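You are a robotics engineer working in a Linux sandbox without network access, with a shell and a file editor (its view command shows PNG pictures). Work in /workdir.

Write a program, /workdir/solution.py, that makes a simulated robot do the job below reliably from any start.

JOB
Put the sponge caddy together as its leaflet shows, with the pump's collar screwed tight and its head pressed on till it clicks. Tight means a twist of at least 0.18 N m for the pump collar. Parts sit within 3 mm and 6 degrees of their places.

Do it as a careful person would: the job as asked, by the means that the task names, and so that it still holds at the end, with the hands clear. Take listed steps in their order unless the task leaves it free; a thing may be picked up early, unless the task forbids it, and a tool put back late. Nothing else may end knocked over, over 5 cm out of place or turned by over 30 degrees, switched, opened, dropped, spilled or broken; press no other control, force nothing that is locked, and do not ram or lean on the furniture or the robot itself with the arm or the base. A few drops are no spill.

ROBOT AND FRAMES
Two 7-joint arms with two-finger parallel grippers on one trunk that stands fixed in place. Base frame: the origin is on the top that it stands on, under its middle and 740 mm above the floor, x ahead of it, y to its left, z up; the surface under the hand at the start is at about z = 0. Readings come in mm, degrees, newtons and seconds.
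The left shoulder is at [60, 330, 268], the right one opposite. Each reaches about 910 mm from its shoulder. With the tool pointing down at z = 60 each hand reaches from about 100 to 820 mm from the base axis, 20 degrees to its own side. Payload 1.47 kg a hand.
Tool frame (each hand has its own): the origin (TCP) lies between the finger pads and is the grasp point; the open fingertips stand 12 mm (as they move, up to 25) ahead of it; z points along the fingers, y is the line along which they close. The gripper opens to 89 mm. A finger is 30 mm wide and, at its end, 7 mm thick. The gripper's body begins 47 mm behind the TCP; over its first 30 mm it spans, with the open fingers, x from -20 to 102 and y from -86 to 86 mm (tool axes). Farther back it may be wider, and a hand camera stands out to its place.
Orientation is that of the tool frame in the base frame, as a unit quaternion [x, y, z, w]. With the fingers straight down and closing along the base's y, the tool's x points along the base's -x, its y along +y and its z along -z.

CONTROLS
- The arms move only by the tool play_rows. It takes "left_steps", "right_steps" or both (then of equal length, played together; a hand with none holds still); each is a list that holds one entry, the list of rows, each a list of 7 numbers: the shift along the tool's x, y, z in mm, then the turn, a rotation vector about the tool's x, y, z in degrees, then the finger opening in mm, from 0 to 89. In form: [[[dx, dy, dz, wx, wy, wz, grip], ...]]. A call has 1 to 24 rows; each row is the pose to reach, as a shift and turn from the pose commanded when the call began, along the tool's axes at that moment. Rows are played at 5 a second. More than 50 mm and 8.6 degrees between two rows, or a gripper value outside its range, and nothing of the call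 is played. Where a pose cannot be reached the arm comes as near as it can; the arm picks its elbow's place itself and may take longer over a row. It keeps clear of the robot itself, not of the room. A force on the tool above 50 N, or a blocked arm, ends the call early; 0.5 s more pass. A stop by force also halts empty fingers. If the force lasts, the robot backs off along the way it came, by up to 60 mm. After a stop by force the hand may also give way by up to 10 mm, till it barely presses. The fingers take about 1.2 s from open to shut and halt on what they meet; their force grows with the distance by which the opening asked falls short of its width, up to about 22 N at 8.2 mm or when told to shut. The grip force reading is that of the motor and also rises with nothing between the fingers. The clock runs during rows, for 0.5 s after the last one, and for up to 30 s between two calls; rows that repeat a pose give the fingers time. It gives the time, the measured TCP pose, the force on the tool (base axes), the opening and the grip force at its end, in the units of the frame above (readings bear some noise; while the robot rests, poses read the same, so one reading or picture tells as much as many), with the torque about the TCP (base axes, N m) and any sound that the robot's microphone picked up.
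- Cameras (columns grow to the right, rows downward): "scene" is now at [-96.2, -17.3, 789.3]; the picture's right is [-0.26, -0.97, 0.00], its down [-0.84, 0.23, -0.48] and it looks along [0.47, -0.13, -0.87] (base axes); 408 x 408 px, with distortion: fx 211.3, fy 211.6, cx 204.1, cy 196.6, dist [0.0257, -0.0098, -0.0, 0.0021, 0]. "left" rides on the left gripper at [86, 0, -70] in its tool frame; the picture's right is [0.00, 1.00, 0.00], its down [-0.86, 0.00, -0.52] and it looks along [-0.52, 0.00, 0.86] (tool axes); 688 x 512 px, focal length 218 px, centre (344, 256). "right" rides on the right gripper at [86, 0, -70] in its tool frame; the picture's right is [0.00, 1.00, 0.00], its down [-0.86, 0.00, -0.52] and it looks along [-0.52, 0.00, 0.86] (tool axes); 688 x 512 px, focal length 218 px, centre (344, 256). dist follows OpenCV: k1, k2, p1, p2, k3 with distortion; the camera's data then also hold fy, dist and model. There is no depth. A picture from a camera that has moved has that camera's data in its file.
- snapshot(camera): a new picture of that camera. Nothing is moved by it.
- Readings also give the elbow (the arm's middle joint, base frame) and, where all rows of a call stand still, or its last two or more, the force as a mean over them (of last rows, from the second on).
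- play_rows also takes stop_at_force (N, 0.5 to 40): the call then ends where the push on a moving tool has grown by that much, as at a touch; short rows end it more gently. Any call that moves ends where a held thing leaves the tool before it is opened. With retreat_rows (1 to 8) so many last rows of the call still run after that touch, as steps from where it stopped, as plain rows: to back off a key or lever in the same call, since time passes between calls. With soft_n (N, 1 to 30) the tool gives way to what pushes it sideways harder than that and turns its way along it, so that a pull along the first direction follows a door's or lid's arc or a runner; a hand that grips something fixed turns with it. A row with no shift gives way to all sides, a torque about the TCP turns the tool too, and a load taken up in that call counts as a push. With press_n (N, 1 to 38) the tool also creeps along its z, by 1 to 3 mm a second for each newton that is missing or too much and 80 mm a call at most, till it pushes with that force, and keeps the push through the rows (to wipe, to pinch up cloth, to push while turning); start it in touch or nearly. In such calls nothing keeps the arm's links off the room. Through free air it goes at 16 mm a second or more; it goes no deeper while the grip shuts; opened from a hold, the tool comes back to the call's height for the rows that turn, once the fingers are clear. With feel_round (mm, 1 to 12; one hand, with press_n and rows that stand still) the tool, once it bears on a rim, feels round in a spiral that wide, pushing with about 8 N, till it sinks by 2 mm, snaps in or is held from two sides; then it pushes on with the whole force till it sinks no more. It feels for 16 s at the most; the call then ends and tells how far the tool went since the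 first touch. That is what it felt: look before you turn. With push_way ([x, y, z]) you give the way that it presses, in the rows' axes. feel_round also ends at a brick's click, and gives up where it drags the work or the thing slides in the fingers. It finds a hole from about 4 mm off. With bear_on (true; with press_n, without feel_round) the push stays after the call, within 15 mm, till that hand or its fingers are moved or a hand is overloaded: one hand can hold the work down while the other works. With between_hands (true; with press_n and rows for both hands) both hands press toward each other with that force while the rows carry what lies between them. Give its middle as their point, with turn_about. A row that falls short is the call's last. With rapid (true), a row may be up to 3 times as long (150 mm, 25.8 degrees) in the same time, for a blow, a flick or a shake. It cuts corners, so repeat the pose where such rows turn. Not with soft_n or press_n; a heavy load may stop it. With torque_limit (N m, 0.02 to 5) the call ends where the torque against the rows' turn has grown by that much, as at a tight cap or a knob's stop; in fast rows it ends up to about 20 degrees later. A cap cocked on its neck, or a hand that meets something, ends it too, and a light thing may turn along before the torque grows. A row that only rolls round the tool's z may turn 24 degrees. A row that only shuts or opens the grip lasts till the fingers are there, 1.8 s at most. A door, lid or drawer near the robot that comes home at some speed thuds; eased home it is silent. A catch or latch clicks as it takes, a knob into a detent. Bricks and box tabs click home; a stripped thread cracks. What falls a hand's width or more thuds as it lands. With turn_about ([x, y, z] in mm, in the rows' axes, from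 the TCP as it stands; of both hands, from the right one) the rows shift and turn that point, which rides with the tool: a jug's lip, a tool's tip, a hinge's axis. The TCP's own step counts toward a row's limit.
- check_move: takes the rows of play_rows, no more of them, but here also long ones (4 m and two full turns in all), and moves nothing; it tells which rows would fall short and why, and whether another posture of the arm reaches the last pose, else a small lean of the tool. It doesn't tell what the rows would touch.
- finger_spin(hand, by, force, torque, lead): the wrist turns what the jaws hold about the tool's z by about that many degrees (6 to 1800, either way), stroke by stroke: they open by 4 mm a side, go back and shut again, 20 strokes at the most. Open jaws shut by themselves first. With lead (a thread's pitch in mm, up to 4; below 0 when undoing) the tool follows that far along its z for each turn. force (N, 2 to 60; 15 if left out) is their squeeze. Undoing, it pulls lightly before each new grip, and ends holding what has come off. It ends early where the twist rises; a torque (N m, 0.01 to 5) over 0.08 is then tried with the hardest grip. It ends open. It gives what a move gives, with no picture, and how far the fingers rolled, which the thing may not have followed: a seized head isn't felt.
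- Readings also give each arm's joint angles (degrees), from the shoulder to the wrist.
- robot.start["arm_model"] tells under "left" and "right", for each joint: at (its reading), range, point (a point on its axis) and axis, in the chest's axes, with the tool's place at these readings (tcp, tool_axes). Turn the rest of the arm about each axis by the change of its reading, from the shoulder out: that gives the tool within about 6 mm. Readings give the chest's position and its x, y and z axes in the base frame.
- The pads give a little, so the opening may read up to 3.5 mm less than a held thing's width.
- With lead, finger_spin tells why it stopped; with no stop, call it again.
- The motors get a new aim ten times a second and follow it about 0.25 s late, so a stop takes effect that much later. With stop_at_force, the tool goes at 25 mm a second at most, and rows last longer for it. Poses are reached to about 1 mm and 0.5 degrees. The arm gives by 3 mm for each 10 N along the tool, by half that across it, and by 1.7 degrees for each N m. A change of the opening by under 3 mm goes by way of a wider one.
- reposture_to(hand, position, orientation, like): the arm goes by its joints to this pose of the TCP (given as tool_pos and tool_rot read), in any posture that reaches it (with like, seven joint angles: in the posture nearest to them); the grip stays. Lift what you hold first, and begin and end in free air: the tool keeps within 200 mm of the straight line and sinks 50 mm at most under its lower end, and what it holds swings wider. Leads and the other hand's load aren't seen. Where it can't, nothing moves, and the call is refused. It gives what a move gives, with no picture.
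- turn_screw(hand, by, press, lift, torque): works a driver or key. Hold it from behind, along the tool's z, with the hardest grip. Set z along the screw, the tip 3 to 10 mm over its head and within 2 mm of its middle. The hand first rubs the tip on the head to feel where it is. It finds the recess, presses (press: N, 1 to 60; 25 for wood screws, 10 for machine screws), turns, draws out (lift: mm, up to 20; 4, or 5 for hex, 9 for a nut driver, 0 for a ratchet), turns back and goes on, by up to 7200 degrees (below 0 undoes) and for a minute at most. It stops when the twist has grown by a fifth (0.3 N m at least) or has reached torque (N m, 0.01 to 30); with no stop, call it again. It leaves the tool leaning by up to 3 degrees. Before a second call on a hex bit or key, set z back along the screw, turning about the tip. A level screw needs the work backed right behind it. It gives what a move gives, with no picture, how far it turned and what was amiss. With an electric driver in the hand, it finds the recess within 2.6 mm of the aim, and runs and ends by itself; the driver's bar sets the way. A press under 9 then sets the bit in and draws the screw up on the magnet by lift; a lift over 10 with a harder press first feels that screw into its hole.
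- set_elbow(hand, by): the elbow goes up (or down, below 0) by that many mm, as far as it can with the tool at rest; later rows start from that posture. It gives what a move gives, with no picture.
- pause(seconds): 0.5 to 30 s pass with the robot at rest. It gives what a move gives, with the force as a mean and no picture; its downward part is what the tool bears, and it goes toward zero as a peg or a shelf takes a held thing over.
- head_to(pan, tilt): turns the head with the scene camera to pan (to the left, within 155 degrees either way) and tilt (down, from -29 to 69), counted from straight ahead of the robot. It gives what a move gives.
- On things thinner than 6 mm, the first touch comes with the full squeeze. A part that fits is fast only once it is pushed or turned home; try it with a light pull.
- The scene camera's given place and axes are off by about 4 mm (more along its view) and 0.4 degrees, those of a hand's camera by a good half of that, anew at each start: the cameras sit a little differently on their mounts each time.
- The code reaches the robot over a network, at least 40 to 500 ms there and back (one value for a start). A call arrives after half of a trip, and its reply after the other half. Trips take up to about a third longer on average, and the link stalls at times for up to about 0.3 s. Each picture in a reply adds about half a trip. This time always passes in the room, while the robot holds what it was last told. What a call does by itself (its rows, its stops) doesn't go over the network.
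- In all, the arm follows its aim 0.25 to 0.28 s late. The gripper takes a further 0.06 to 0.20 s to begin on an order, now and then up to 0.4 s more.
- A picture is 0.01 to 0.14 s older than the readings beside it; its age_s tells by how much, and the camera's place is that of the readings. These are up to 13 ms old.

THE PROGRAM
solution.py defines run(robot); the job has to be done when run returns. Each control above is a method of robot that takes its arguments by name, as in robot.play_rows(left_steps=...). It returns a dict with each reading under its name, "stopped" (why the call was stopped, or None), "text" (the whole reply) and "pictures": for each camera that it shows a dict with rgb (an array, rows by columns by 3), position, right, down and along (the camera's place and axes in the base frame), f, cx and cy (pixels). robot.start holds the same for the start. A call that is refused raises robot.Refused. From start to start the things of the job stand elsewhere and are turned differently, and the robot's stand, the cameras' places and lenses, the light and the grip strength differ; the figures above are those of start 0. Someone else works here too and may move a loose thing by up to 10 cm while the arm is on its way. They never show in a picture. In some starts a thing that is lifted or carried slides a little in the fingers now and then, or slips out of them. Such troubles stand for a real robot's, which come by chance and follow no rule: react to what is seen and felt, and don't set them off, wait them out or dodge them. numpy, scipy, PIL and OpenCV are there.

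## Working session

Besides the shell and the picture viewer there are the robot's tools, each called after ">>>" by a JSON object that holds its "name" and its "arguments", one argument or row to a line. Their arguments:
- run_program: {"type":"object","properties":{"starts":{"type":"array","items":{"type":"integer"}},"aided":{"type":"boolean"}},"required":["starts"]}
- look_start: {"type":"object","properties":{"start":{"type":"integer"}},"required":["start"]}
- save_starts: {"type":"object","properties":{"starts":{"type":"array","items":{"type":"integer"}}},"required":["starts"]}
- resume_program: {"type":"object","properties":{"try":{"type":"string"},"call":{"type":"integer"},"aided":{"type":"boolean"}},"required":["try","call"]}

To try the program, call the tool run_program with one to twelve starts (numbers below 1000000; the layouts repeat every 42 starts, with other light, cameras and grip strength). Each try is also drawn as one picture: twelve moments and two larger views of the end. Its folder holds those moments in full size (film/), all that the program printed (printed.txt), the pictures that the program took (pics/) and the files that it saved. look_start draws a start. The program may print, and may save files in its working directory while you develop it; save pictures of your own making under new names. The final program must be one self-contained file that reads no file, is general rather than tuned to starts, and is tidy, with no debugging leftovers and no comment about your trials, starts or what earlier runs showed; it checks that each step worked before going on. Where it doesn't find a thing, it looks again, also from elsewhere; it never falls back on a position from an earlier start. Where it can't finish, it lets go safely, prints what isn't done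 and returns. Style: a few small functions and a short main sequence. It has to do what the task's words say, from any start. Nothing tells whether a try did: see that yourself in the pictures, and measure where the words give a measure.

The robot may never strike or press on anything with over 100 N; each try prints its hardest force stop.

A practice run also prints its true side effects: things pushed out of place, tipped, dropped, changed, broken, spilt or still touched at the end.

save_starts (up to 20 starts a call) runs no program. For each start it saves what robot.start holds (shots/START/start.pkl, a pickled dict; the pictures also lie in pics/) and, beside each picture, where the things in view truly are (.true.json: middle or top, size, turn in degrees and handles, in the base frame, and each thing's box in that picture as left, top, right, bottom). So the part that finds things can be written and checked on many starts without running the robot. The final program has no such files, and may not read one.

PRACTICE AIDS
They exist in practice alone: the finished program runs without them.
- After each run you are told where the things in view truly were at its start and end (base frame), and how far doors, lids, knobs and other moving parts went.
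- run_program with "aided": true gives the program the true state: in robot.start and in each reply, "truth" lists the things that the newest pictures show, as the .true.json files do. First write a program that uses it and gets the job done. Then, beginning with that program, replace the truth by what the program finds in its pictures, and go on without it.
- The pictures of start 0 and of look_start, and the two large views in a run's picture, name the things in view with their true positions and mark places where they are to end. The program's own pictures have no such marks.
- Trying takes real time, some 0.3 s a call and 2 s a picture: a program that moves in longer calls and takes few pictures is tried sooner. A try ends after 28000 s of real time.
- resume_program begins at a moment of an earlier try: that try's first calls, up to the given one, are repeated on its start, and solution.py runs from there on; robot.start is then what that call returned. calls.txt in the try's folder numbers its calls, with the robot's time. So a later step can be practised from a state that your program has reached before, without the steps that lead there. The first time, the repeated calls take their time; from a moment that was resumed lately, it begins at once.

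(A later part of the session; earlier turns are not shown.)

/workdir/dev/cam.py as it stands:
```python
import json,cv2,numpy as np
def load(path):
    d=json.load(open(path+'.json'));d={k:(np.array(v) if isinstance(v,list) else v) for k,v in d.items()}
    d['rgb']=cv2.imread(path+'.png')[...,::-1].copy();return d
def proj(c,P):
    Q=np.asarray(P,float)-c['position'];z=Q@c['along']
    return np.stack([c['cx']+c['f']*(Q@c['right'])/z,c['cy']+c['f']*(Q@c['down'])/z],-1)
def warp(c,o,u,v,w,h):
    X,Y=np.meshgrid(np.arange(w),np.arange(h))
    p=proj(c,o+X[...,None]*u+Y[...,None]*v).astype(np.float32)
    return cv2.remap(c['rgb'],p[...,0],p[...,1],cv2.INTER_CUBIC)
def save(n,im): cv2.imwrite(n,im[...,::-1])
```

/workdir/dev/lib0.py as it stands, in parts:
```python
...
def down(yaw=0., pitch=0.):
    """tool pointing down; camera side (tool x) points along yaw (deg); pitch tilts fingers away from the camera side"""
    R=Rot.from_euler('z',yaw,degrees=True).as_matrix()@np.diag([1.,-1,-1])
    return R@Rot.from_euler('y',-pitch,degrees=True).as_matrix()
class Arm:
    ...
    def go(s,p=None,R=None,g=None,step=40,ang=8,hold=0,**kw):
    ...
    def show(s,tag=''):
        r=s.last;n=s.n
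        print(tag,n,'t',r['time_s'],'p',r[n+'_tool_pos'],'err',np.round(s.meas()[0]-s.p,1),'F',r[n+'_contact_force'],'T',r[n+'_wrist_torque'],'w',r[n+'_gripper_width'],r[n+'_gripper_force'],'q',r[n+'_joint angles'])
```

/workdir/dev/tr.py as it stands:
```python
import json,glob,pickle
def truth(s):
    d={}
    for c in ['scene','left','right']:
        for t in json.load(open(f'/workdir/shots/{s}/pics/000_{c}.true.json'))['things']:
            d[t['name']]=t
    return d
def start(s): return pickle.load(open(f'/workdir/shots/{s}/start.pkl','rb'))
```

```bash
cd /workdir; cat > dev/p1.py <<'E'
def run(robot):
    L=Arm(robot,'left');Rr=Arm(robot,'right')
    R=down(180,25)
    L.go([420,-5,345],R)
    n=np.array([-0.872,0,0.489]);u=np.array([0.489,0,0.872])
    for s,ys in[(255,[20,-80,-180,-270]),(190,[-270,-180,-80,20]),(160,[-100,-250])]:
        for y in ys:
            p=np.array([485,y,0])+u*s+n*32
            L.go(p,R,hold=1)
            r=robot.snapshot(camera='left')
    L.go(L.p+[-30,0,100])
    for p in [(400,-127,220),(330,-127,180),(260,-127,160),(330,-20,160),(260,50,120),(380,120,140),(330,179,70)]:
        L.go(p,down(180,0),hold=1);L.show()
        r=robot.snapshot(camera='left')
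    for p in [(330,-340,150),(260,-336,100),(380,-340,80)]:
        Rr.go(p,down(180,0),hold=1);Rr.show()
        r=robot.snapshot(camera='right')
E
cat dev/lib0.py dev/p1.py > solution.py
```

```text
(no output)
```

>>> {"name": "run_program", "arguments": {
  "starts": [0],
  "aided": true
}}

```text
start 0: the program ran to its end; ended at 43 s after 42 calls; force stops 0; side effects: none; picture: runs/005_start0/film.png
truly, at the start (base frame, mm): caddy base middle [260.0, -127.0, 27.0], turned 177.0 degrees; drip pan middle [181.0, -336.0, 11.0], turned -89.0 degrees; drain grid middle [330.0, -340.0, 16.0], turned -88.0 degrees; sponge divider middle [434.0, -392.0, 30.0], turned -78.0 degrees; soap flask middle [325.0, -230.0, 56.0], turned -167.0 degrees; pump unit middle [404.0, 27.0, 76.0], turned -92.0 degrees; brush pot middle [178.0, -18.0, 24.0], turned -110.0 degrees; knob brush middle [307.0, 54.0, 40.0], turned 92.0 degrees; rail bow middle [424.0, -152.0, 75.0], turned -91.0 degrees; pump collar middle [334.0, 179.0, 10.0], turned -82.0 degrees; pump head middle [235.0, 75.0, 11.0], turned 117.0 degrees; slotted block middle [434.0, -392.0, 11.0], turned -78.0 degrees; turned pump stand middle [404.0, 27.0, 50.0], turned -92.0 degrees; leaflet middle [577.0, -133.0, 133.0], turned -91.0 degrees; long drilled block middle [425.0, -152.0, 17.0], turned -91.0 degrees
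truly, at the end (base frame, mm): caddy base middle [260.0, -127.0, 27.0], turned 177.0 degrees; drip pan middle [181.0, -336.0, 11.0], turned -89.0 degrees; drain grid middle [330.0, -340.0, 16.0], turned -88.0 degrees; sponge divider middle [434.0, -392.0, 30.0], turned -78.0 degrees; soap flask middle [325.0, -230.0, 56.0], turned -167.0 degrees; pump unit middle [404.0, 27.0, 76.0], turned -92.0 degrees; brush pot middle [178.0, -18.0, 24.0], turned -110.0 degrees; knob brush middle [307.0, 54.0, 40.0], turned 92.0 degrees; rail bow middle [424.0, -152.0, 75.0], turned -91.0 degrees; pump collar middle [334.0, 179.0, 10.0], turned -82.0 degrees; pump head middle [235.0, 75.0, 11.0], turned 117.0 degrees; slotted block middle [434.0, -392.0, 11.0], turned -78.0 degrees; scrap tray middle [205.0, 250.0, 11.0], turned 0.0 degrees; long drilled block middle [425.0, -152.0, 17.0], turned -91.0 degrees; turned pump stand middle [404.0, 27.0, 50.0], turned -92.0 degrees; tap handle middle [385.0, 498.0, 17.0], turned -90.0 degrees
 left t 24.6 p [398.2, -84.2, 219.7] err [-1.8 42.8 -0.3] F [0.1, 0.1, -0.4] T [0.03, -0.01, 0.02] w 88.7 0.0 q [25.7, 14.0, 27.7, 102.7, -7.2, 64.7, -124.3]
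 left t 26.4 p [328.7, -84.5, 179.7] err [-1.3 42.5 -0.3] F [0.0, -0.2, 0.3] T [-0.01, 0.01, -0.04] w 88.7 0.0 q [27.8, 8.4, 30.4, 116.4, -5.1, 56.2, -119.2]
 left t 28.1 p [260.5, -86.5, 159.0] err [ 0.5 40.5 -1. ] F [-0.1, 0.5, -0.9] T [0.02, -0.02, 0.0] w 88.7 0.0 q [30.9, 3.9, 33.8, 125.2, -2.8, 51.5, -113.6]
 left t 30.2 p [330.6, 19.4, 157.0] err [ 0.6 39.4 -3. ] F [0.3, 0.7, -0.2] T [-0.01, 0.0, 0.03] w 88.7 0.2 q [23.2, -6.3, 25.4, 135.8, 3.6, 49.8, -133.9]
 left t 32.1 p [258.4, 93.1, 117.5] err [-1.6 43.1 -2.5] F [0.8, 0.0, 0.3] T [-0.03, 0.02, -0.02] w 88.7 0.1 q [31.1, -22.9, 20.0, 158.1, 11.1, 43.9, -138.5]
 left t 34.2 p [378.1, 162.2, 135.4] err [-1.9 42.2 -4.6] F [0.2, 0.0, -0.2] T [0.0, -0.01, 0.02] w 88.7 0.0 q [20.6, -13.4, 7.1, 147.4, 2.5, 45.8, -154.2]
 left t 36.1 p [326.9, 221.5, 67.9] err [-3.1 42.5 -2.1] F [-0.4, 1.8, -0.2] T [-0.02, -0.01, -0.01] w 88.7 0.0 q [19.0, -17.2, 3.4, 165.0, 2.1, 32.0, -159.5]
 right t 38.2 p [327.6, -341.1, 149.6] err [-2.4 -1.1 -0.4] F [-0.3, -0.5, -0.4] T [0.0, -0.02, -0.01] w 88.9 0.0 q [-50.4, -51.0, 46.9, 159.7, 38.4, 66.0, 145.5]
 right t 40.4 p [258.5, -335.1, 98.7] err [-1.5  0.9 -1.3] F [0.4, -1.1, -0.5] T [0.01, 0.03, 0.03] w 88.9 0.0 q [-26.7, -57.4, 34.2, 177.3, 33.3, 59.6, 155.0]
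 right t 42.5 p [380.7, -337.2, 76.6] err [ 0.7  2.8 -3.4] F [0.2, 0.4, 0.2] T [0.01, 0.01, 0.01] w 88.9 0.0 q [-47.8, -17.6, 49.9, 157.5, 23.1, 36.3, 161.6]
```

```bash
cd /workdir/dev; ls ../runs/005_start0/pics | tr '\n' ' '; python3 -c "
from cam import *
import glob
fs=sorted(glob.glob('../runs/005_start0/pics/*_left.json'))[1:11]
cs=[load(f[:-5]) for f in fs]
for c in cs: print(c['position'])
n=np.array([-0.872,0,0.489]);u=np.array([0.489,0,0.872])
k=0.22
yaw=np.radians(-1);r=np.array([np.sin(yaw)*0.9,-np.cos(yaw),0])
o=np.array([485.4,81.5,0])+u*280
w,h=int(425/k),int(275/k)
acc=np.zeros((h,w,3));best=np.zeros((h,w))
for c in cs:
    im=warp(c,o,r*k,-u*k,w,h).astype(float)
    X,Y=np.meshgrid(np.arange(w),np.arange(h));P=o+X[...,None]*r*k-Y[...,None]*u*k
    p=proj(c,P);ok=(p[...,0]>2)&(p[...,0]<685)&(p[...,1]>2)&(p[...,1]<285)
    sc=ok/np.linalg.norm(P-c['position'],axis=-1)
    m=sc>best;acc[m]=im[m];best[m]=sc[m]
g=acc.max(-1).astype(np.uint8);bg=cv2.GaussianBlur(cv2.dilate(g,np.ones((61,61))),(0,0),25).astype(float)
save('leaf.png',np.clip(255*(acc/ (bg[...,None]+1))**0.75*[1,1.1,1.25],0,255).astype(np.uint8))
"
```

```text
000_left.json 000_left.png 000_right.json 000_right.png 000_scene.json 000_scene.png 003_left.json 003_left.png 006_left.json 006_left.png 008_left.json 008_left.png 010_left.json 010_left.png 013_left.json 013_left.png 015_left.json 015_left.png 017_left.json 017_left.png 020_left.json 020_left.png 022_left.json 022_left.png 024_left.json 024_left.png 028_left.json 028_left.png 030_left.json 030_left.png 033_left.json 033_left.png 035_left.json 035_left.png 037_left.json 037_left.png 040_left.json 040_left.png 042_left.json 042_left.png 044_right.json 044_right.png 047_right.json 047_right.png 049_right.json 049_right.png [478.1  18.3 259.7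]
[476.8 -80.3 263. ]
[ 478.2 -179.6  263.8]
[ 475.7 -228.4  263.1]
[ 443.4 -226.9  205.2]
[ 440.8 -136.1  206.6]
[442.1 -35.9 207.9]
[441.4  62.2 208.2]
[426.7 -56.9 181.2]
[ 426.7 -204.7  182.7]
```

View /workdir/dev/leaf.png

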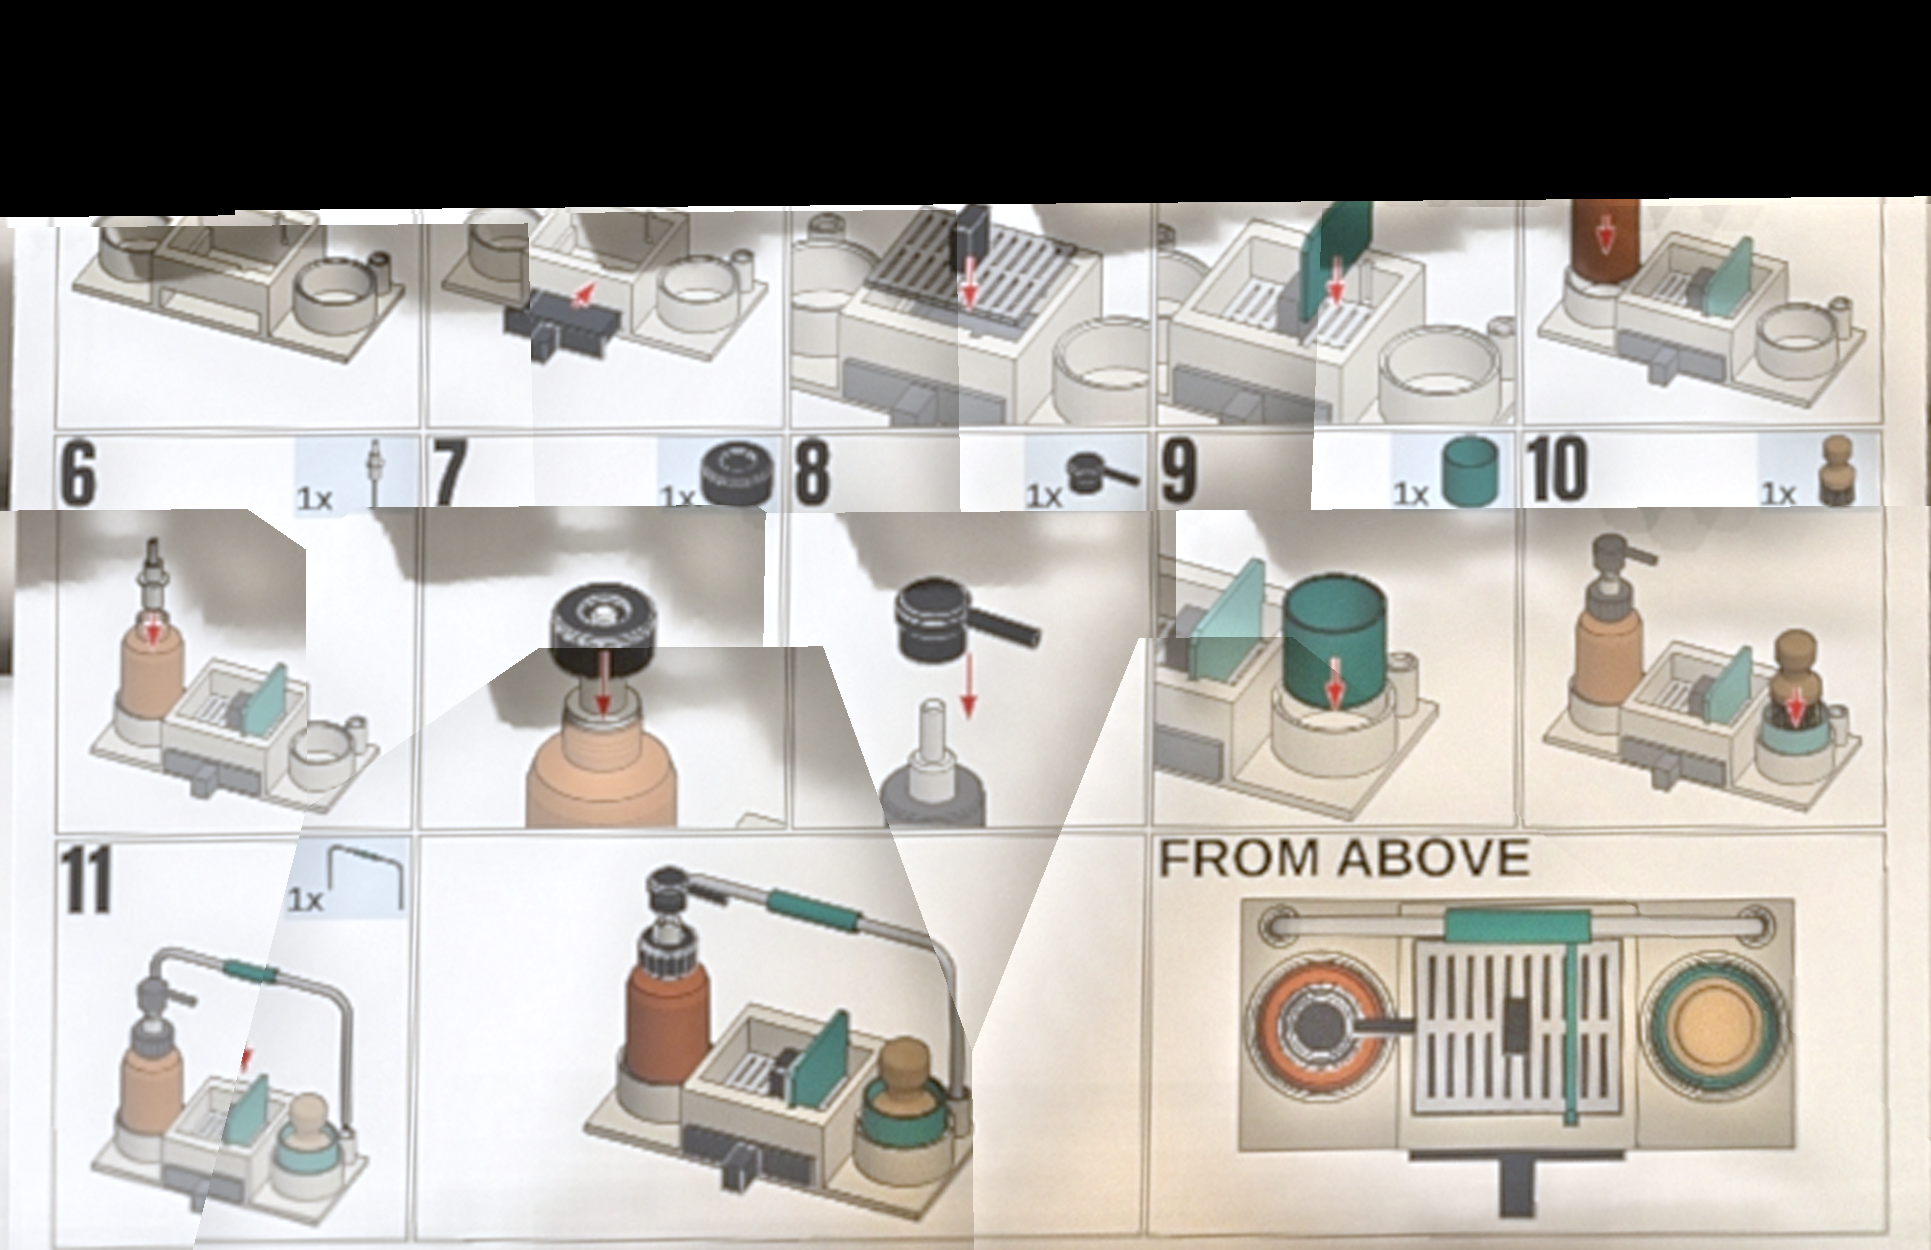

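```bash
cd /workdir/dev; python3 -c "
from cam import *
l=[load('../runs/005_start0/pics/'+i)['rgb'][:340] for i in('028_left','030_left','033_left','035_left','037_left','040_left','042_left','044_right','049_right')]
save('a.png',np.vstack([np.hstack(l[i*3:i*3+3]) for i in range(3)]))"
```

```text
(no output)
```

View /workdir/dev/a.png

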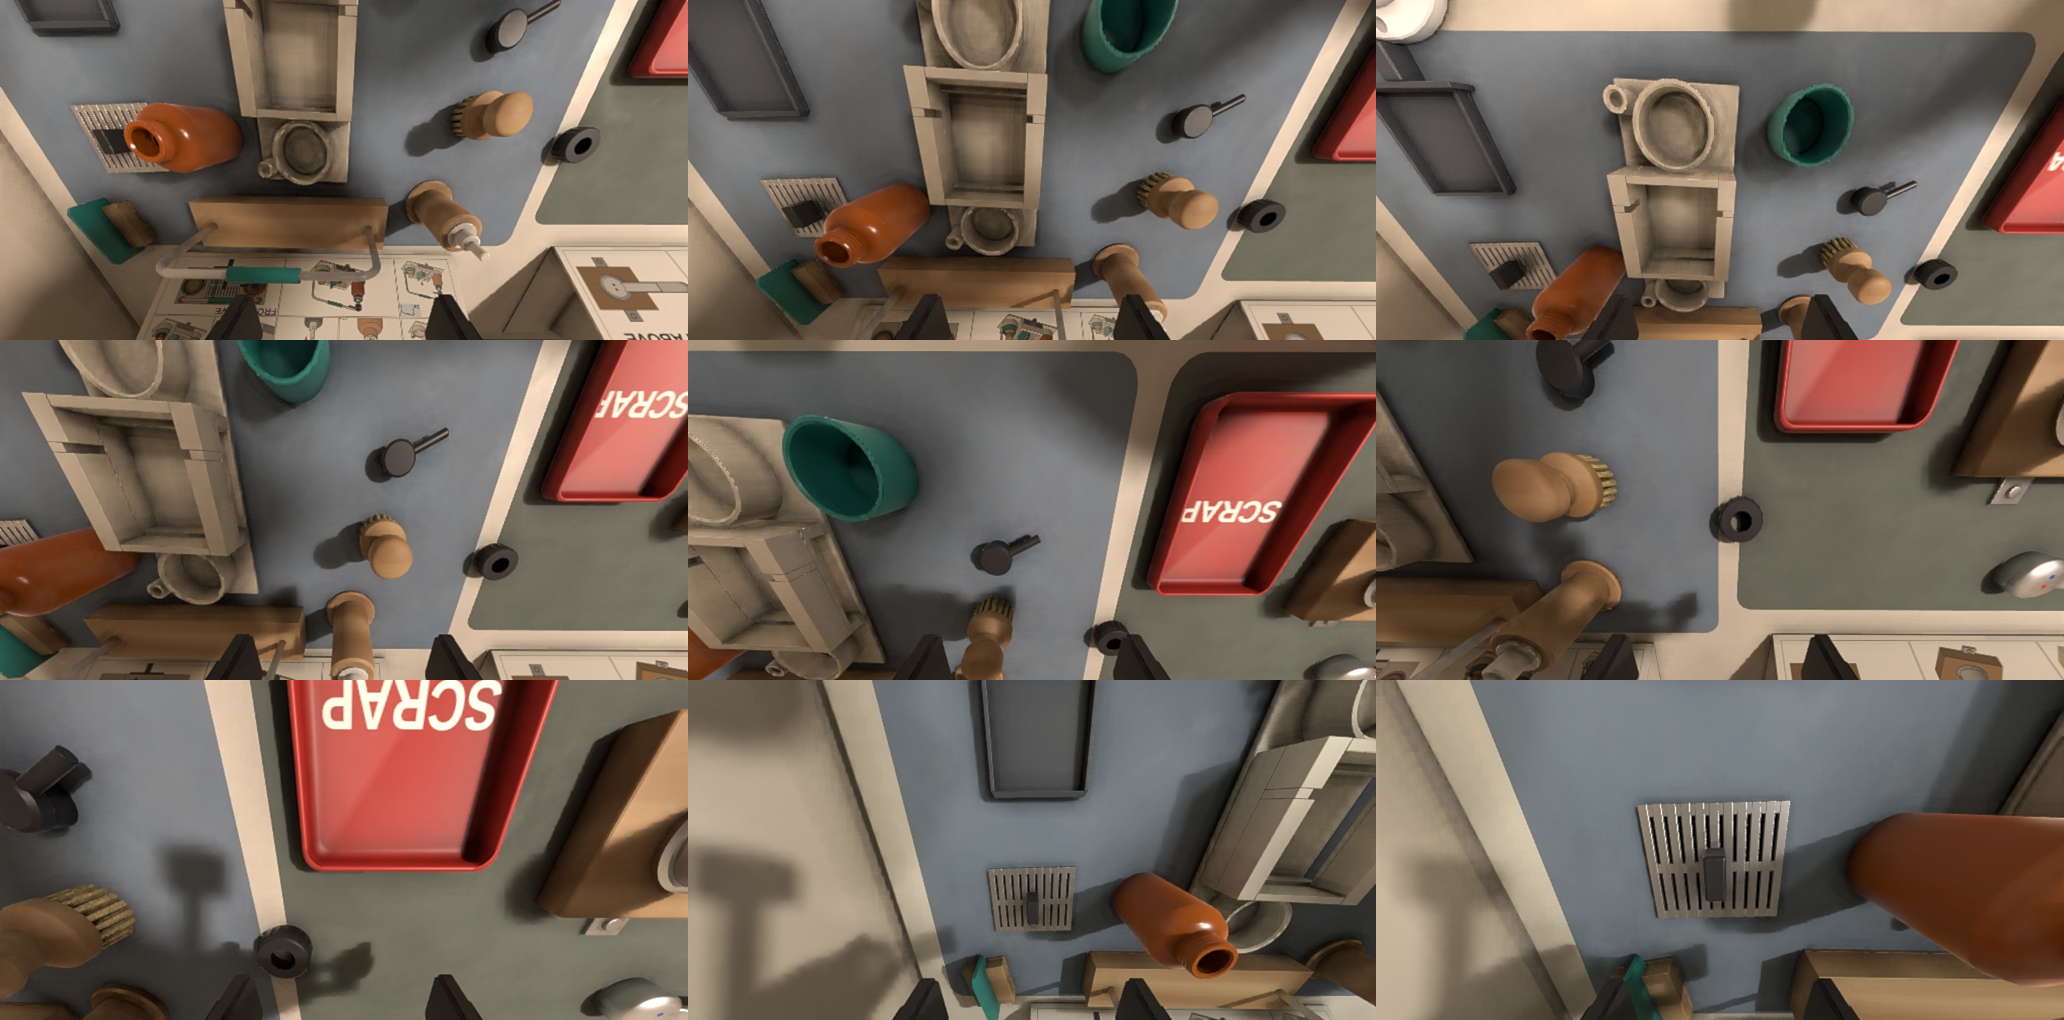

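```bash
cd /workdir
cat > dev/lib0.py <<'E'
import numpy as np, pickle
from scipy.spatial.transform import Rotation as Rot
LOG=[]
def down(yaw=0., pitch=0.):
    R=Rot.from_euler('z',yaw,degrees=True).as_matrix()@np.diag([1.,-1,-1])
    return R@Rot.from_euler('y',-pitch,degrees=True).as_matrix()
def Rz(a): return Rot.from_euler('z',a,degrees=True).as_matrix()
STD=('time_s','left_','right_','chest','head pan','stops so far')
def extra(r): return ' | '.join(l for l in r['text'].split('\n') if not l.startswith(STD) and 'joints allow' not in l)
class Arm:
    def __init__(s,robot,name):
        s.r=robot;s.n=name;s.last=robot.start;s.sync();s.g=min(89,s.last[name+'_gripper_width'])
        if s.g>87: s.g=89
    def meas(s): return np.array(s.last[s.n+'_tool_pos']),Rot.from_quat(s.last[s.n+'_tool_rot']).as_matrix()
    def sync(s): s.p,s.R=s.meas()
    def call(s,name,**kw):
        s.last=getattr(s.r,name)(**kw)
        LOG.append((name,kw,{k:v for k,v in s.last.items() if k not in('pictures','truth')}))
        if extra(s.last): print('   >>',name,extra(s.last))
        return s.last
    def rows(s,poses,**kw):
        rows=[[float(x) for x in [*(s.R.T@(p-s.p)),*Rot.from_matrix(s.R.T@R).as_rotvec(degrees=True),g]] for p,R,g in poses]
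        s.call('play_rows',**{s.n+'_steps':[rows]},**kw)
        s.p,s.R,s.g=poses[-1]
        if s.last['stopped'] or kw or np.linalg.norm(s.p-s.meas()[0])>8: s.sync()
        return s.last
    def go(s,p=None,R=None,g=None,step=40,ang=8,hold=2,**kw):
        p=s.p if p is None else np.array(p,float);R=s.R if R is None else R;g=s.g if g is None else g
        w=Rot.from_matrix(s.R.T@R).as_rotvec()
        n=int(max(1,np.ceil(np.linalg.norm(p-s.p)/step),np.ceil(np.degrees(np.linalg.norm(w))/ang)))
        poses=[(s.p+(p-s.p)*k/n,s.R@Rot.from_rotvec(w*k/n).as_matrix(),g) for k in range(1,n+1)]+[(p,R,g)]*hold
        while poses:
            r=s.rows(poses[:20],**kw);poses=poses[20:]
            if r['stopped']: break
        return r
    def exact(s,p,R=None,**kw):
        R=s.meas()[1] if R is None else R
        for k in range(3):
            m,M=s.meas()
            if np.linalg.norm(m-p)<0.25 and np.linalg.norm(Rot.from_matrix(M.T@R).as_rotvec(degrees=True))<0.25: break
            s.go(s.p+p-m,R@M.T@s.R,**kw)
    def snap(s): return s.r.snapshot(camera=s.n)
    def show(s,tag=''):
        r=s.last;n=s.n
        print(tag,n[0],'t',r['time_s'],'p',r[n+'_tool_pos'],'e',np.round(s.meas()[0]-s.p,1),np.round(Rot.from_matrix(s.meas()[1]@s.R.T).as_rotvec(degrees=True),1),'F',r[n+'_contact_force'],'T',r[n+'_wrist_torque'],'w',r[n+'_gripper_width'],r[n+'_gripper_force'])
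def truth(r): return {t['name']:t for t in r['truth']}
def dump(): pickle.dump(LOG,open('log.pkl','wb'))
E
cat > dev/p1.py <<'E'
def run(robot):
    L=Arm(robot,'left');Rr=Arm(robot,'right')
    print(robot.start['truth'][:2] if isinstance(robot.start['truth'],list) else robot.start['truth'].keys())
    L.go([350,120,330],hold=0);L.show()
    for k in range(3):
        L.call('pause',seconds=0.5);L.show('pause')
    for d in [0.3,0.3,0.3,-0.3,-0.3,-0.3,1,-1]:
        L.go(L.p+[d,d,d],hold=0);L.show(d)
    # base at (401,-114)
    for p,yaw,pit in [((330,-114,200),180,0),((400,-114,190),180,0),((330,-60,130),180,0),((330,-160,130),180,0),((300,-114,70),180,25),((400,-160,170),135,0),((400,-160,170),90,0),((400,-114,170),90,0),((400,-60,170),90,0),((390,-60,180),135,0),((390,-114,180),225,0),((380,-114,180),260,0),((380,-114,200),180,0)]:
        L.go(p,down(yaw,pit));L.show();L.snap()
    L.go([330,200,330],down(180))
    for p,yaw,pit in [((260,-324,200),180,0),((260,-324,90),180,0),((260,-324,90),135,0),((250,-324,90),90,0),((260,-324,90),135,0),((260,-324,90),180,0),((260,-324,90),225,0),((250,-324,90),270,0),((330,-330,190),225,0),((420,-330,190),180,0),((480,-400,150),180,0),((480,-400,150),135,0),((480,-400,150),90,0)]:
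        Rr.go(p,down(yaw,pit));Rr.show();Rr.snap()
    dump()
E
cat dev/lib0.py dev/p1.py > solution.py; cd dev; python3 -c "
from tr import *
for n,t in truth(27).items(): print(n,t['centre'],t['yaw'])"
```

```text
caddy base [401.0, -114.0, 27.0] -90.0
drip pan [213.0, -324.0, 11.0] 2.0
drain grid [419.0, -415.0, 16.0] 5.0
sponge divider [526.0, -391.0, 30.0] -93.0
soap flask [422.0, -278.0, 56.0] 170.0
pump unit [441.0, 66.0, 76.0] -89.0
brush pot [195.0, -72.0, 24.0] 51.0
knob brush [173.0, 89.0, 40.0] 13.0
rail bow [525.0, -159.0, 75.0] -91.0
pump collar [287.0, 114.0, 10.0] 179.0
pump head [164.0, 6.0, 11.0] 32.0
turned pump stand [441.0, 66.0, 50.0] -89.0
leaflet [683.0, -154.0, 133.0] -91.0
long drilled block [526.0, -159.0, 17.0] -91.0
slotted block [526.0, -391.0, 11.0] -93.0
```

>>> {"name": "run_program", "arguments": {
  "starts": [27],
  "aided": true
}}

```text
start 27: the program ran to its end; ended at 73 s after 65 calls; force stops 0; side effects: none; picture: runs/006_start27/film.png
truly, at the start (base frame, mm): caddy base middle [401.0, -114.0, 27.0], turned -90.0 degrees; drip pan middle [213.0, -324.0, 11.0], turned 2.0 degrees; drain grid middle [419.0, -415.0, 16.0], turned 5.0 degrees; sponge divider middle [526.0, -391.0, 30.0], turned -93.0 degrees; soap flask middle [422.0, -278.0, 56.0], turned 170.0 degrees; pump unit middle [441.0, 66.0, 76.0], turned -89.0 degrees; brush pot middle [195.0, -72.0, 24.0], turned 51.0 degrees; knob brush middle [173.0, 89.0, 40.0], turned 13.0 degrees; rail bow middle [525.0, -159.0, 75.0], turned -91.0 degrees; pump collar middle [287.0, 114.0, 10.0], turned 179.0 degrees; pump head middle [164.0, 6.0, 11.0], turned 32.0 degrees; turned pump stand middle [441.0, 66.0, 50.0], turned -89.0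 degrees; leaflet middle [683.0, -154.0, 133.0], turned -91.0 degrees; long drilled block middle [526.0, -159.0, 17.0], turned -91.0 degrees; slotted block middle [526.0, -391.0, 11.0], turned -93.0 degrees
truly, at the end (base frame, mm): caddy base middle [401.0, -114.0, 27.0], turned -90.0 degrees; drip pan middle [213.0, -324.0, 11.0], turned 2.0 degrees; drain grid middle [419.0, -415.0, 16.0], turned 5.0 degrees; sponge divider middle [526.0, -391.0, 30.0], turned -93.0 degrees; soap flask middle [422.0, -278.0, 56.0], turned 170.0 degrees; pump unit middle [441.0, 66.0, 76.0], turned -89.0 degrees; brush pot middle [195.0, -72.0, 24.0], turned 51.0 degrees; knob brush middle [173.0, 89.0, 40.0], turned 13.0 degrees; rail bow middle [525.0, -159.0, 75.0], turned -91.0 degrees; pump collar middle [287.0, 114.0, 10.0], turned 179.0 degrees; pump head middle [164.0, 6.0, 11.0], turned 32.0 degrees; slotted block middle [526.0, -391.0, 11.0], turned -93.0 degrees; long drilled block middle [526.0, -159.0, 17.0], turned -91.0 degrees; leaflet middle [683.0, -154.0, 133.0], turned -91.0 degrees; scrap tray middle [305.0, 250.0, 11.0], turned 0.0 degrees; turned pump stand middle [441.0, 66.0, 50.0], turned -89.0 degrees
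2  1.9] F [-0.3, 0.0, 0.7] T [0.02, -0.02, -0.02] w 88.8 0.2
 l t 38.6 p [379.0, -114.2, 180.4] e [-1.  -0.2  0.4] [ 0.1 -0.2  1.6] F [-0.2, 0.5, -0.2] T [0.0, -0.01, -0.02] w 88.8 0.1
 l t 42.1 p [378.8, -115.4, 200.2] e [-1.2 -1.4  0.2] [-0.1  0.1  1.9] F [0.8, 0.3, -0.3] T [0.02, 0.02, 0.01] w 88.8 0.1
 r t 47.2 p [259.6, -324.9, 199.7] e [-0.4 -0.9 -0.3] [0. 0. 0.] F [-0.8, 0.1, -0.2] T [0.03, 0.0, 0.0] w 89.0 0.1
 r t 49.4 p [259.4, -324.2, 90.1] e [-0.6 -0.2  0.1] [0.  0.  0.1] F [0.3, -0.6, -0.5] T [0.0, 0.02, -0.02] w 89.0 0.1
   >> play_rows right hand out of reach, approached as far as the arm can: row 3 (row 3: the arm would meet the robot's body; short by 0.0 mm and 8.0 degrees)
 r t 50.9 p [259.8, -323.6, 90.1] e [-0.2  0.4  0.1] [ 0.   0.  30.5] F [0.4, 1.3, -0.8] T [-0.03, -0.01, -0.04] w 89.0 0.0
   >> play_rows right hand out of reach, approached as far as the arm can: row 1 (row 1: the arm would meet the robot's body; short by 2.0 mm and 8.0 degrees)
 r t 51.9 p [259.7, -324.1, 90.1] e [0. 0. 0.] [0. 0. 0.] F [0.0, 0.2, -1.1] T [-0.01, 0.0, 0.0] w 89.0 0.1
   >> play_rows right hand out of reach, approached as far as the arm can: row 1 (row 1: the arm would meet the robot's body; short by 0.0 mm and 8.0 degrees)
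 r t 53.0 p [259.7, -324.1, 90.1] e [-0.3 -0.1  0.1] [ 0.   0.  30.5] F [0.0, 0.0, -0.2] T [0.01, 0.0, 0.03] w 89.0 0.1
 r t 55.5 p [259.0, -323.6, 90.1] e [-1.   0.4  0.1] [ 0.1 -0.  30.4] F [0.2, -0.5, 0.3] T [-0.02, 0.01, -0.05] w 89.0 0.1
 r t 57.9 p [258.9, -324.4, 90.1] e [-1.1 -0.4  0.1] [ 0.2  0.1 30.4] F [0.0, 0.1, -0.3] T [-0.02, 0.0, -0.02] w 89.0 0.1
 r t 60.4 p [250.0, -329.9, 90.3] e [ 0.  -5.9  0.3] [ 0.2 -0.  30.3] F [0.3, 0.2, -0.1] T [-0.01, 0.01, 0.01] w 89.0 0.0
 r t 62.9 p [322.6, -293.6, 190.5] e [0. 0. 0.] [0. 0. 0.] F [0.0, 0.2, 0.0] T [-0.02, -0.01, 0.01] w 89.0 0.0
 r t 66.1 p [420.5, -329.8, 189.6] e [ 0.5  0.2 -0.4] [0.3 0.2 0. ] F [0.4, -0.3, -0.2] T [-0.01, 0.01, 0.01] w 89.0 0.1
 r t 68.0 p [480.1, -402.2, 149.2] e [ 0.1 -2.2 -0.8] [0.3 0.2 0. ] F [0.2, -0.1, 0.5] T [-0.03, 0.02, 0.01] w 89.0 0.0
 r t 70.7 p [480.4, -400.5, 148.7] e [ 0.4 -0.5 -1.3] [0.  0.1 0.1] F [0.1, -0.4, -0.4] T [0.01, -0.05, 0.02] w 89.0 0.0
   >> play_rows right hand out of reach, approached as far as the arm can: row 3 (row 3: joint 2, 7 at its end (1 is at the shoulder); short by 2.0 mm and 8.0 degrees)
 r t 72.4 p [478.8, -402.0, 149.5] e [-1.2 -2.  -0.5] [ 0.1  0.2 30.4] F [-0.8, 0.2, 1.0] T [0.0, -0.02, 0.02] w 89.0 0.0
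```

```bash
cd /workdir/dev; sed -n 2,28p ../runs/006_start27/printed.txt | cut -c1-110; python3 -c "
import pickle
L=pickle.load(open('../runs/006_start27/log.pkl','rb'))
for n,kw,r in L[-16:]: print(r['stopped'],r['right_joint angles'],r['right_elbow'])
print(L[-1][2].keys())
"; ls ../runs/006_start27/pics/*.json | xargs -n1 basename | tr '\n' ' '
```

```text
 l t 1.8 p [348.9, 120.6, 329.2] e [-1.1  0.6 -0.8] [-0.1 -0.1  0.1] F [-0.5, -0.5, -0.8] T [-0.03, 0.01, -0.0
pause l t 2.9 p [349.2, 119.8, 329.1] e [-0.8 -0.2 -0.9] [0. 0. 0.] F [-0.5, 0.0, 0.9] T [-0.02, 0.02, 0.01] w
pause l t 4.0 p [349.2, 119.9, 329.1] e [-0.8 -0.1 -0.9] [0. 0. 0.] F [0.4, -0.3, 0.3] T [0.01, 0.05, 0.01] w 
pause l t 5.2 p [349.2, 119.9, 329.1] e [-0.8 -0.1 -0.9] [0. 0. 0.] F [-0.5, 0.5, 0.1] T [0.0, -0.02, 0.02] w 
0.3 l t 6.0 p [349.9, 120.6, 330.9] e [-0.4  0.3  0.6] [0. 0. 0.] F [0.0, -0.3, 1.3] T [-0.02, 0.02, -0.03] w 
0.3 l t 6.9 p [349.7, 120.7, 330.6] e [-0.9  0.1  0. ] [0. 0. 0.] F [-0.6, -0.1, 0.4] T [0.01, 0.02, 0.03] w 8
0.3 l t 7.7 p [351.0, 120.2, 330.7] e [ 0.1 -0.7 -0.2] [0. 0. 0.] F [1.0, 0.3, 1.0] T [0.0, -0.03, 0.01] w 88.
-0.3 l t 8.6 p [350.9, 120.3, 330.7] e [ 0.3 -0.3  0.1] [0. 0. 0.] F [0.9, 0.1, -0.2] T [-0.02, 0.03, -0.03] w
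-0.3 l t 9.4 p [350.9, 120.3, 330.7] e [0.6 0.  0.4] [0. 0. 0.] F [0.4, 0.2, -0.3] T [0.02, -0.03, -0.01] w 88
-0.3 l t 10.3 p [349.4, 119.7, 330.7] e [-0.6 -0.3  0.7] [0. 0. 0.] F [0.5, 0.6, 1.6] T [0.01, -0.02, 0.01] w 
1 l t 11.1 p [351.4, 120.4, 331.8] e [ 0.4 -0.6  0.8] [0.  0.  0.1] F [-0.9, -0.2, -0.5] T [0.0, -0.01, 0.01] 
-1 l t 11.9 p [350.6, 119.5, 330.0] e [ 0.6 -0.5  0. ] [0. 0. 0.] F [0.6, 0.0, -0.5] T [-0.01, -0.01, 0.01] w 
 l t 14.4 p [330.5, -114.0, 199.4] e [ 0.5  0.  -0.6] [0. 0. 0.] F [0.5, 0.3, 0.7] T [-0.01, -0.01, 0.0] w 88.
 l t 16.1 p [400.8, -113.8, 190.4] e [0.8 0.2 0.4] [0. 0. 0.] F [0.6, 0.0, -0.2] T [0.0, 0.01, 0.01] w 88.8 0.
 l t 17.9 p [329.8, -60.5, 130.2] e [-0.2 -0.5  0.2] [0.  0.  0.1] F [0.5, 0.4, 0.4] T [-0.02, 0.01, 0.02] w 8
 l t 19.7 p [329.4, -160.5, 130.6] e [-0.6 -0.5  0.6] [0. 0. 0.] F [0.5, 0.2, 0.4] T [0.01, 0.0, -0.01] w 88.8
 l t 21.8 p [300.2, -113.8, 69.8] e [ 0.2  0.2 -0.2] [ 0.   0.2 -0.1] F [0.4, 0.0, -0.5] T [-0.01, -0.03, -0.0
 l t 24.5 p [400.2, -159.7, 169.8] e [ 0.2  0.3 -0.2] [ 0.1 -0.1 -0. ] F [-0.1, 0.4, 0.0] T [-0.01, -0.03, -0.
 l t 26.9 p [400.3, -159.2, 170.3] e [0.3 0.8 0.3] [-0.2 -0.1  1.6] F [-0.7, 0.2, -0.6] T [0.04, 0.0, 0.02] w 
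 l t 28.6 p [397.8, -113.6, 169.9] e [-2.2  0.4 -0.1] [-0.1 -0.1  1.6] F [-0.2, 0.0, -0.2] T [0.0, -0.01, -0.0
 l t 30.2 p [396.6, -59.6, 169.7] e [-3.4  0.4 -0.3] [-0.1 -0.1  1.6] F [-0.1, -0.9, 0.4] T [0.02, 0.01, 0.0] 
 l t 32.7 p [386.3, -60.7, 179.7] e [-3.7 -0.7 -0.3] [ 0.1 -0.1  1.7] F [-0.2, -0.4, -0.3] T [0.02, -0.01, 0.0
 l t 36.4 p [388.7, -114.6, 180.2] e [-1.3 -0.6  0.2] [ 0.2 -0.2  1.9] F [-0.3, 0.0, 0.7] T [0.02, -0.02, -0.0
 l t 38.6 p [379.0, -114.2, 180.4] e [-1.  -0.2  0.4] [ 0.1 -0.2  1.6] F [-0.2, 0.5, -0.2] T [0.0, -0.01, -0.0
 l t 42.1 p [378.8, -115.4, 200.2] e [-1.2 -1.4  0.2] [-0.1  0.1  1.9] F [0.8, 0.3, -0.3] T [0.02, 0.02, 0.01]
 r t 47.2 p [259.6, -324.9, 199.7] e [-0.4 -0.9 -0.3] [0. 0. 0.] F [-0.8, 0.1, -0.2] T [0.03, 0.0, 0.0] w 89.0
 r t 49.4 p [259.4, -324.2, 90.1] e [-0.6 -0.2  0.1] [0.  0.  0.1] F [0.3, -0.6, -0.5] T [0.0, 0.02, -0.02] w 
None [-51.9, -39.8, 23.7, 126.0, 14.9, 91.3, 147.0] [-17.0, -196.9, 523.9]
None [-51.9, -39.8, 23.6, 126.0, 14.9, 91.3, 147.0] [-17.0, -196.9, 523.9]
None [-51.9, -39.8, 23.7, 126.0, 14.9, 91.3, 147.0] [-17.0, -196.9, 523.9]
None [-36.9, -69.1, 30.0, 163.1, 28.0, 83.9, 151.4] [-128.0, -155.2, 414.1]
None [-20.3, -53.6, 31.3, 178.2, 30.6, 55.2, 160.8] [-126.8, -231.6, 476.8]
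None [-20.3, -53.5, 31.6, 178.2, 30.9, 55.1, 175.4] [-126.3, -230.9, 478.1]
None [-20.4, -53.5, 31.5, 178.2, 30.8, 55.1, 175.3] [-126.8, -229.2, 478.7]
None [-20.4, -53.5, 31.5, 178.2, 30.8, 55.1, 175.3] [-126.8, -229.2, 478.7]
None [-15.4, -52.0, 24.8, 178.7, 24.6, 53.2, 134.9] [-129.5, -254.8, 485.7]
None [-8.6, -50.1, 14.9, 179.2, 14.8, 51.1, 96.2] [-126.1, -287.6, 493.2]
None [-2.7, -53.5, 3.9, 181.0, 4.3, 52.6, 56.8] [-144.6, -316.1, 484.1]
None [-11.5, -42.7, 18.0, 157.5, 13.2, 64.3, 100.6] [-94.6, -281.2, 518.4]
None [-36.2, -22.2, 33.9, 141.7, 14.8, 58.1, 167.6] [22.5, -266.4, 558.7]
None [-43.4, -2.4, 33.3, 133.0, 2.3, 49.4, 168.4] [103.3, -332.3, 561.7]
None [-103.6, -51.1, 81.8, 128.8, 54.0, 72.2, 175.4] [161.0, -127.4, 458.4]
None [-128.1, -115.8, 54.5, 125.7, 93.5, 132.8, 175.5] [266.0, -134.2, 166.9]
dict_keys(['stopped', 'text', 'time_s', 'left_tool_pos', 'left_tool_rot', 'left_contact_force', 'left_wrist_torque', 'left_gripper_width', 'left_gripper_force', 'left_joint angles', 'left_elbow', 'right_tool_pos', 'right_tool_rot', 'right_contact_force', 'right_wrist_torque', 'right_gripper_width', 'right_gripper_force', 'right_joint angles', 'right_elbow', 'right hand out of reach, approached as far as the arm can', "right joints allow a turn about the tool's z of", 'chest position', 'chest axes', 'head pan, tilt'])
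000_left.json 000_right.json 000_scene.json 016_left.json 019_left.json 021_left.json 023_left.json 026_left.json 028_left.json 031_left.json 033_left.json 035_left.json 038_left.json 040_left.json 043_left.json 045_left.json 049_right.json 051_right.json 054_right.json 056_right.json 058_right.json 060_right.json 063_right.json 065_right.json 067_right.json 070_right.json 072_right.json 075_right.json 077_right.json 
```

```bash
cd /workdir/dev
python3 -c "
from cam import *
def ortho(n,z,cx,cy,w,h,k):
    c=load('../runs/006_start27/pics/'+n)
    im=warp(c,np.array([cx+h/2,cy+w/2,z]),np.array([0,-k,0]),np.array([-k,0,0]),int(w/k),int(h/k))
    return np.clip(im*1.3,0,255).astype(np.uint8)
a=ortho('019_left',54,401,-114,240,120,0.25);b=ortho('016_left',54,401,-114,240,120,0.25)
c=cv2.resize(load('../runs/006_start27/pics/026_left')['rgb'][::-1,::-1][200:440,104:584],None,fx=2,fy=2,interpolation=cv2.INTER_CUBIC)
d=cv2.resize(load('../runs/006_start27/pics/021_left')['rgb'][::-1,::-1][200:440,184:664],None,fx=2,fy=2,interpolation=cv2.INTER_CUBIC)
save('a.png',np.vstack([np.hstack([a,b]),np.hstack([c,d])]))"
```

```text
(no output)
```

View /workdir/dev/a.png

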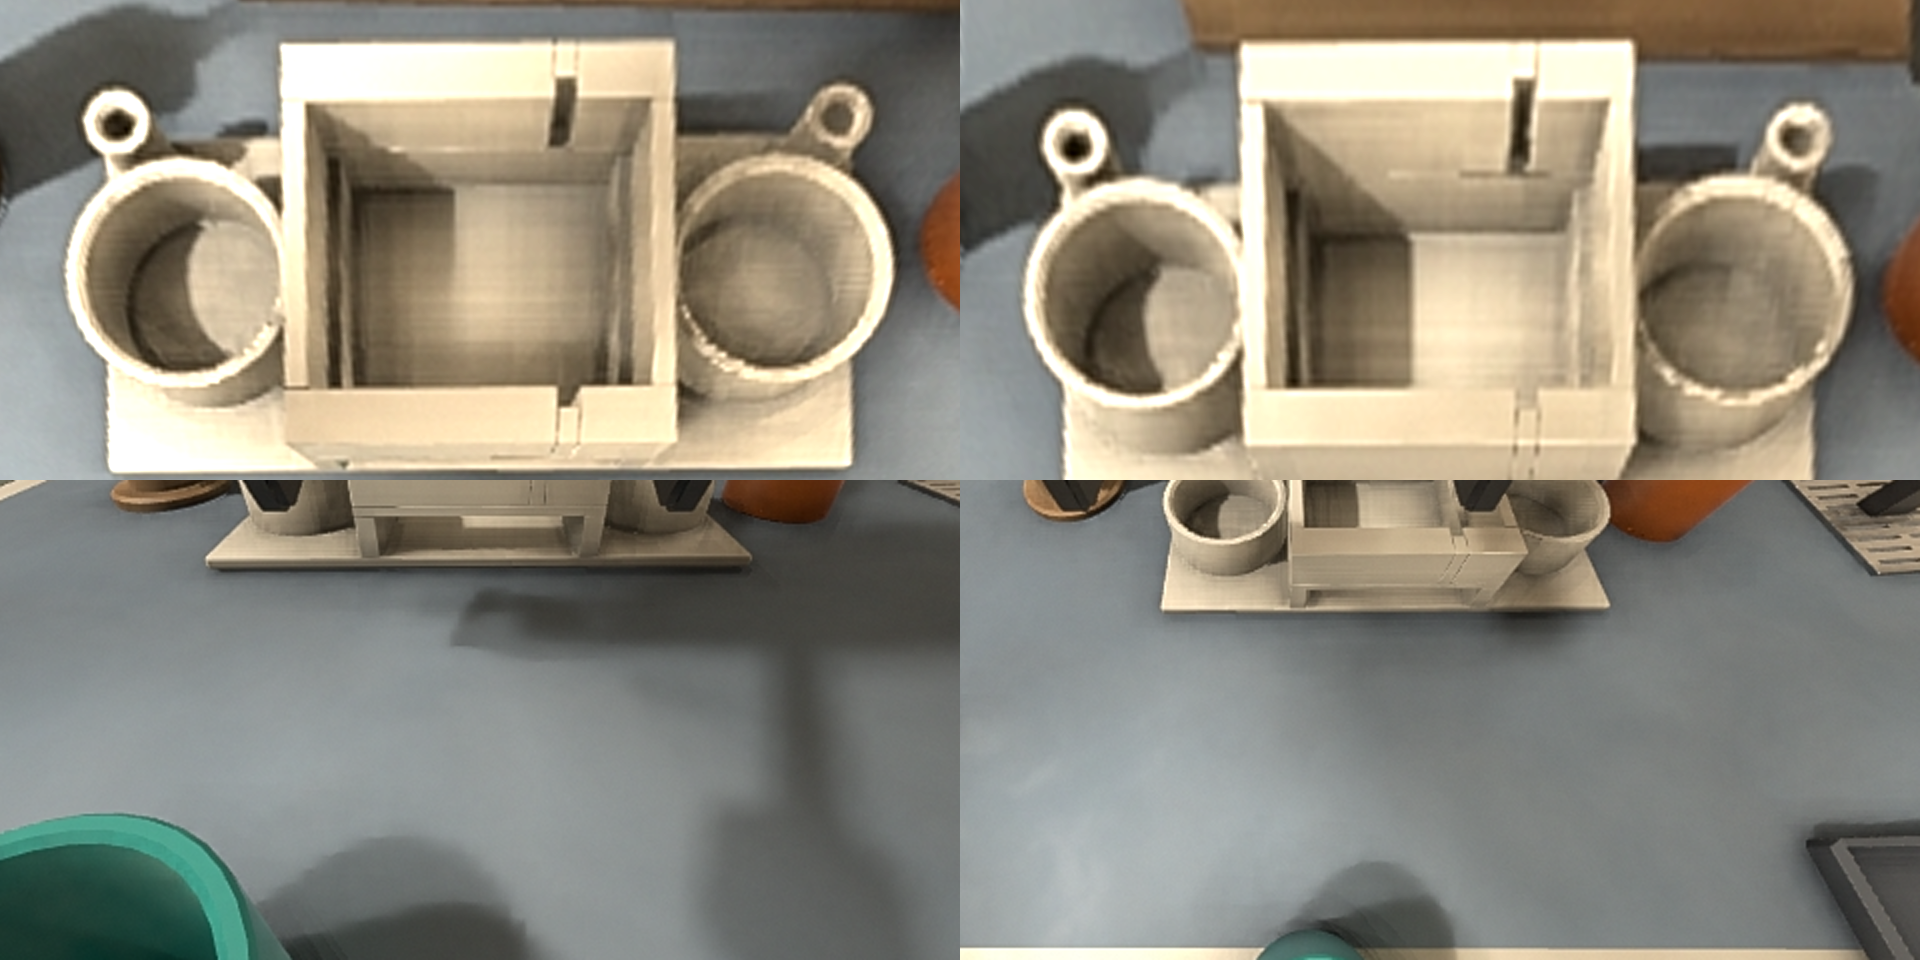

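```bash
cd /workdir/dev; cat >> cam.py <<'E'
def look(c,P,half,n=400,gain=1.3):
    """virtual upright view of world point P from this camera, +-half mm"""
    P=np.array(P,float);d=P-c['position'];d/=np.linalg.norm(d)
    r=np.cross(d,[0,0,1.]);r/=np.linalg.norm(r);dn=np.cross(d,r);k=2*half/n
    im=warp(c,P-half*r-half*dn,r*k,dn*k,n,n)
    return (255*np.clip(im/255*gain,0,1)**0.75).astype(np.uint8)
def grid(l,w):
    l=list(l)
    while len(l)%w: l.append(np.zeros_like(l[0]))
    return np.vstack([np.hstack(l[i:i+w]) for i in range(0,len(l),w)])
E
python3 -c "
from cam import *
L=lambda n:load('../runs/006_start27/pics/'+n)
M=lambda n:load('../runs/005_start0/pics/'+n)
l=[look(L(n),(213,-324,10),70) for n in('051_right','054_right','063_right','065_right')]
l+=[look(L('070_right'),(419,-415,16),60),look(L('070_right'),(422,-278,70),70),look(L('060_right'),(422,-278,56),70),look(L('075_right'),(526,-391,30),55)]
l+=[look(load('../runs/004_start0/pics/019_left'),(404,27,115),35),look(M('037_left'),(235,75,10),35),look(M('042_left'),(334,179,10),30),look(M('033_left'),(307,54,40),50)]
save('a.png',grid(l,4))"
```

```text
(no output)
```

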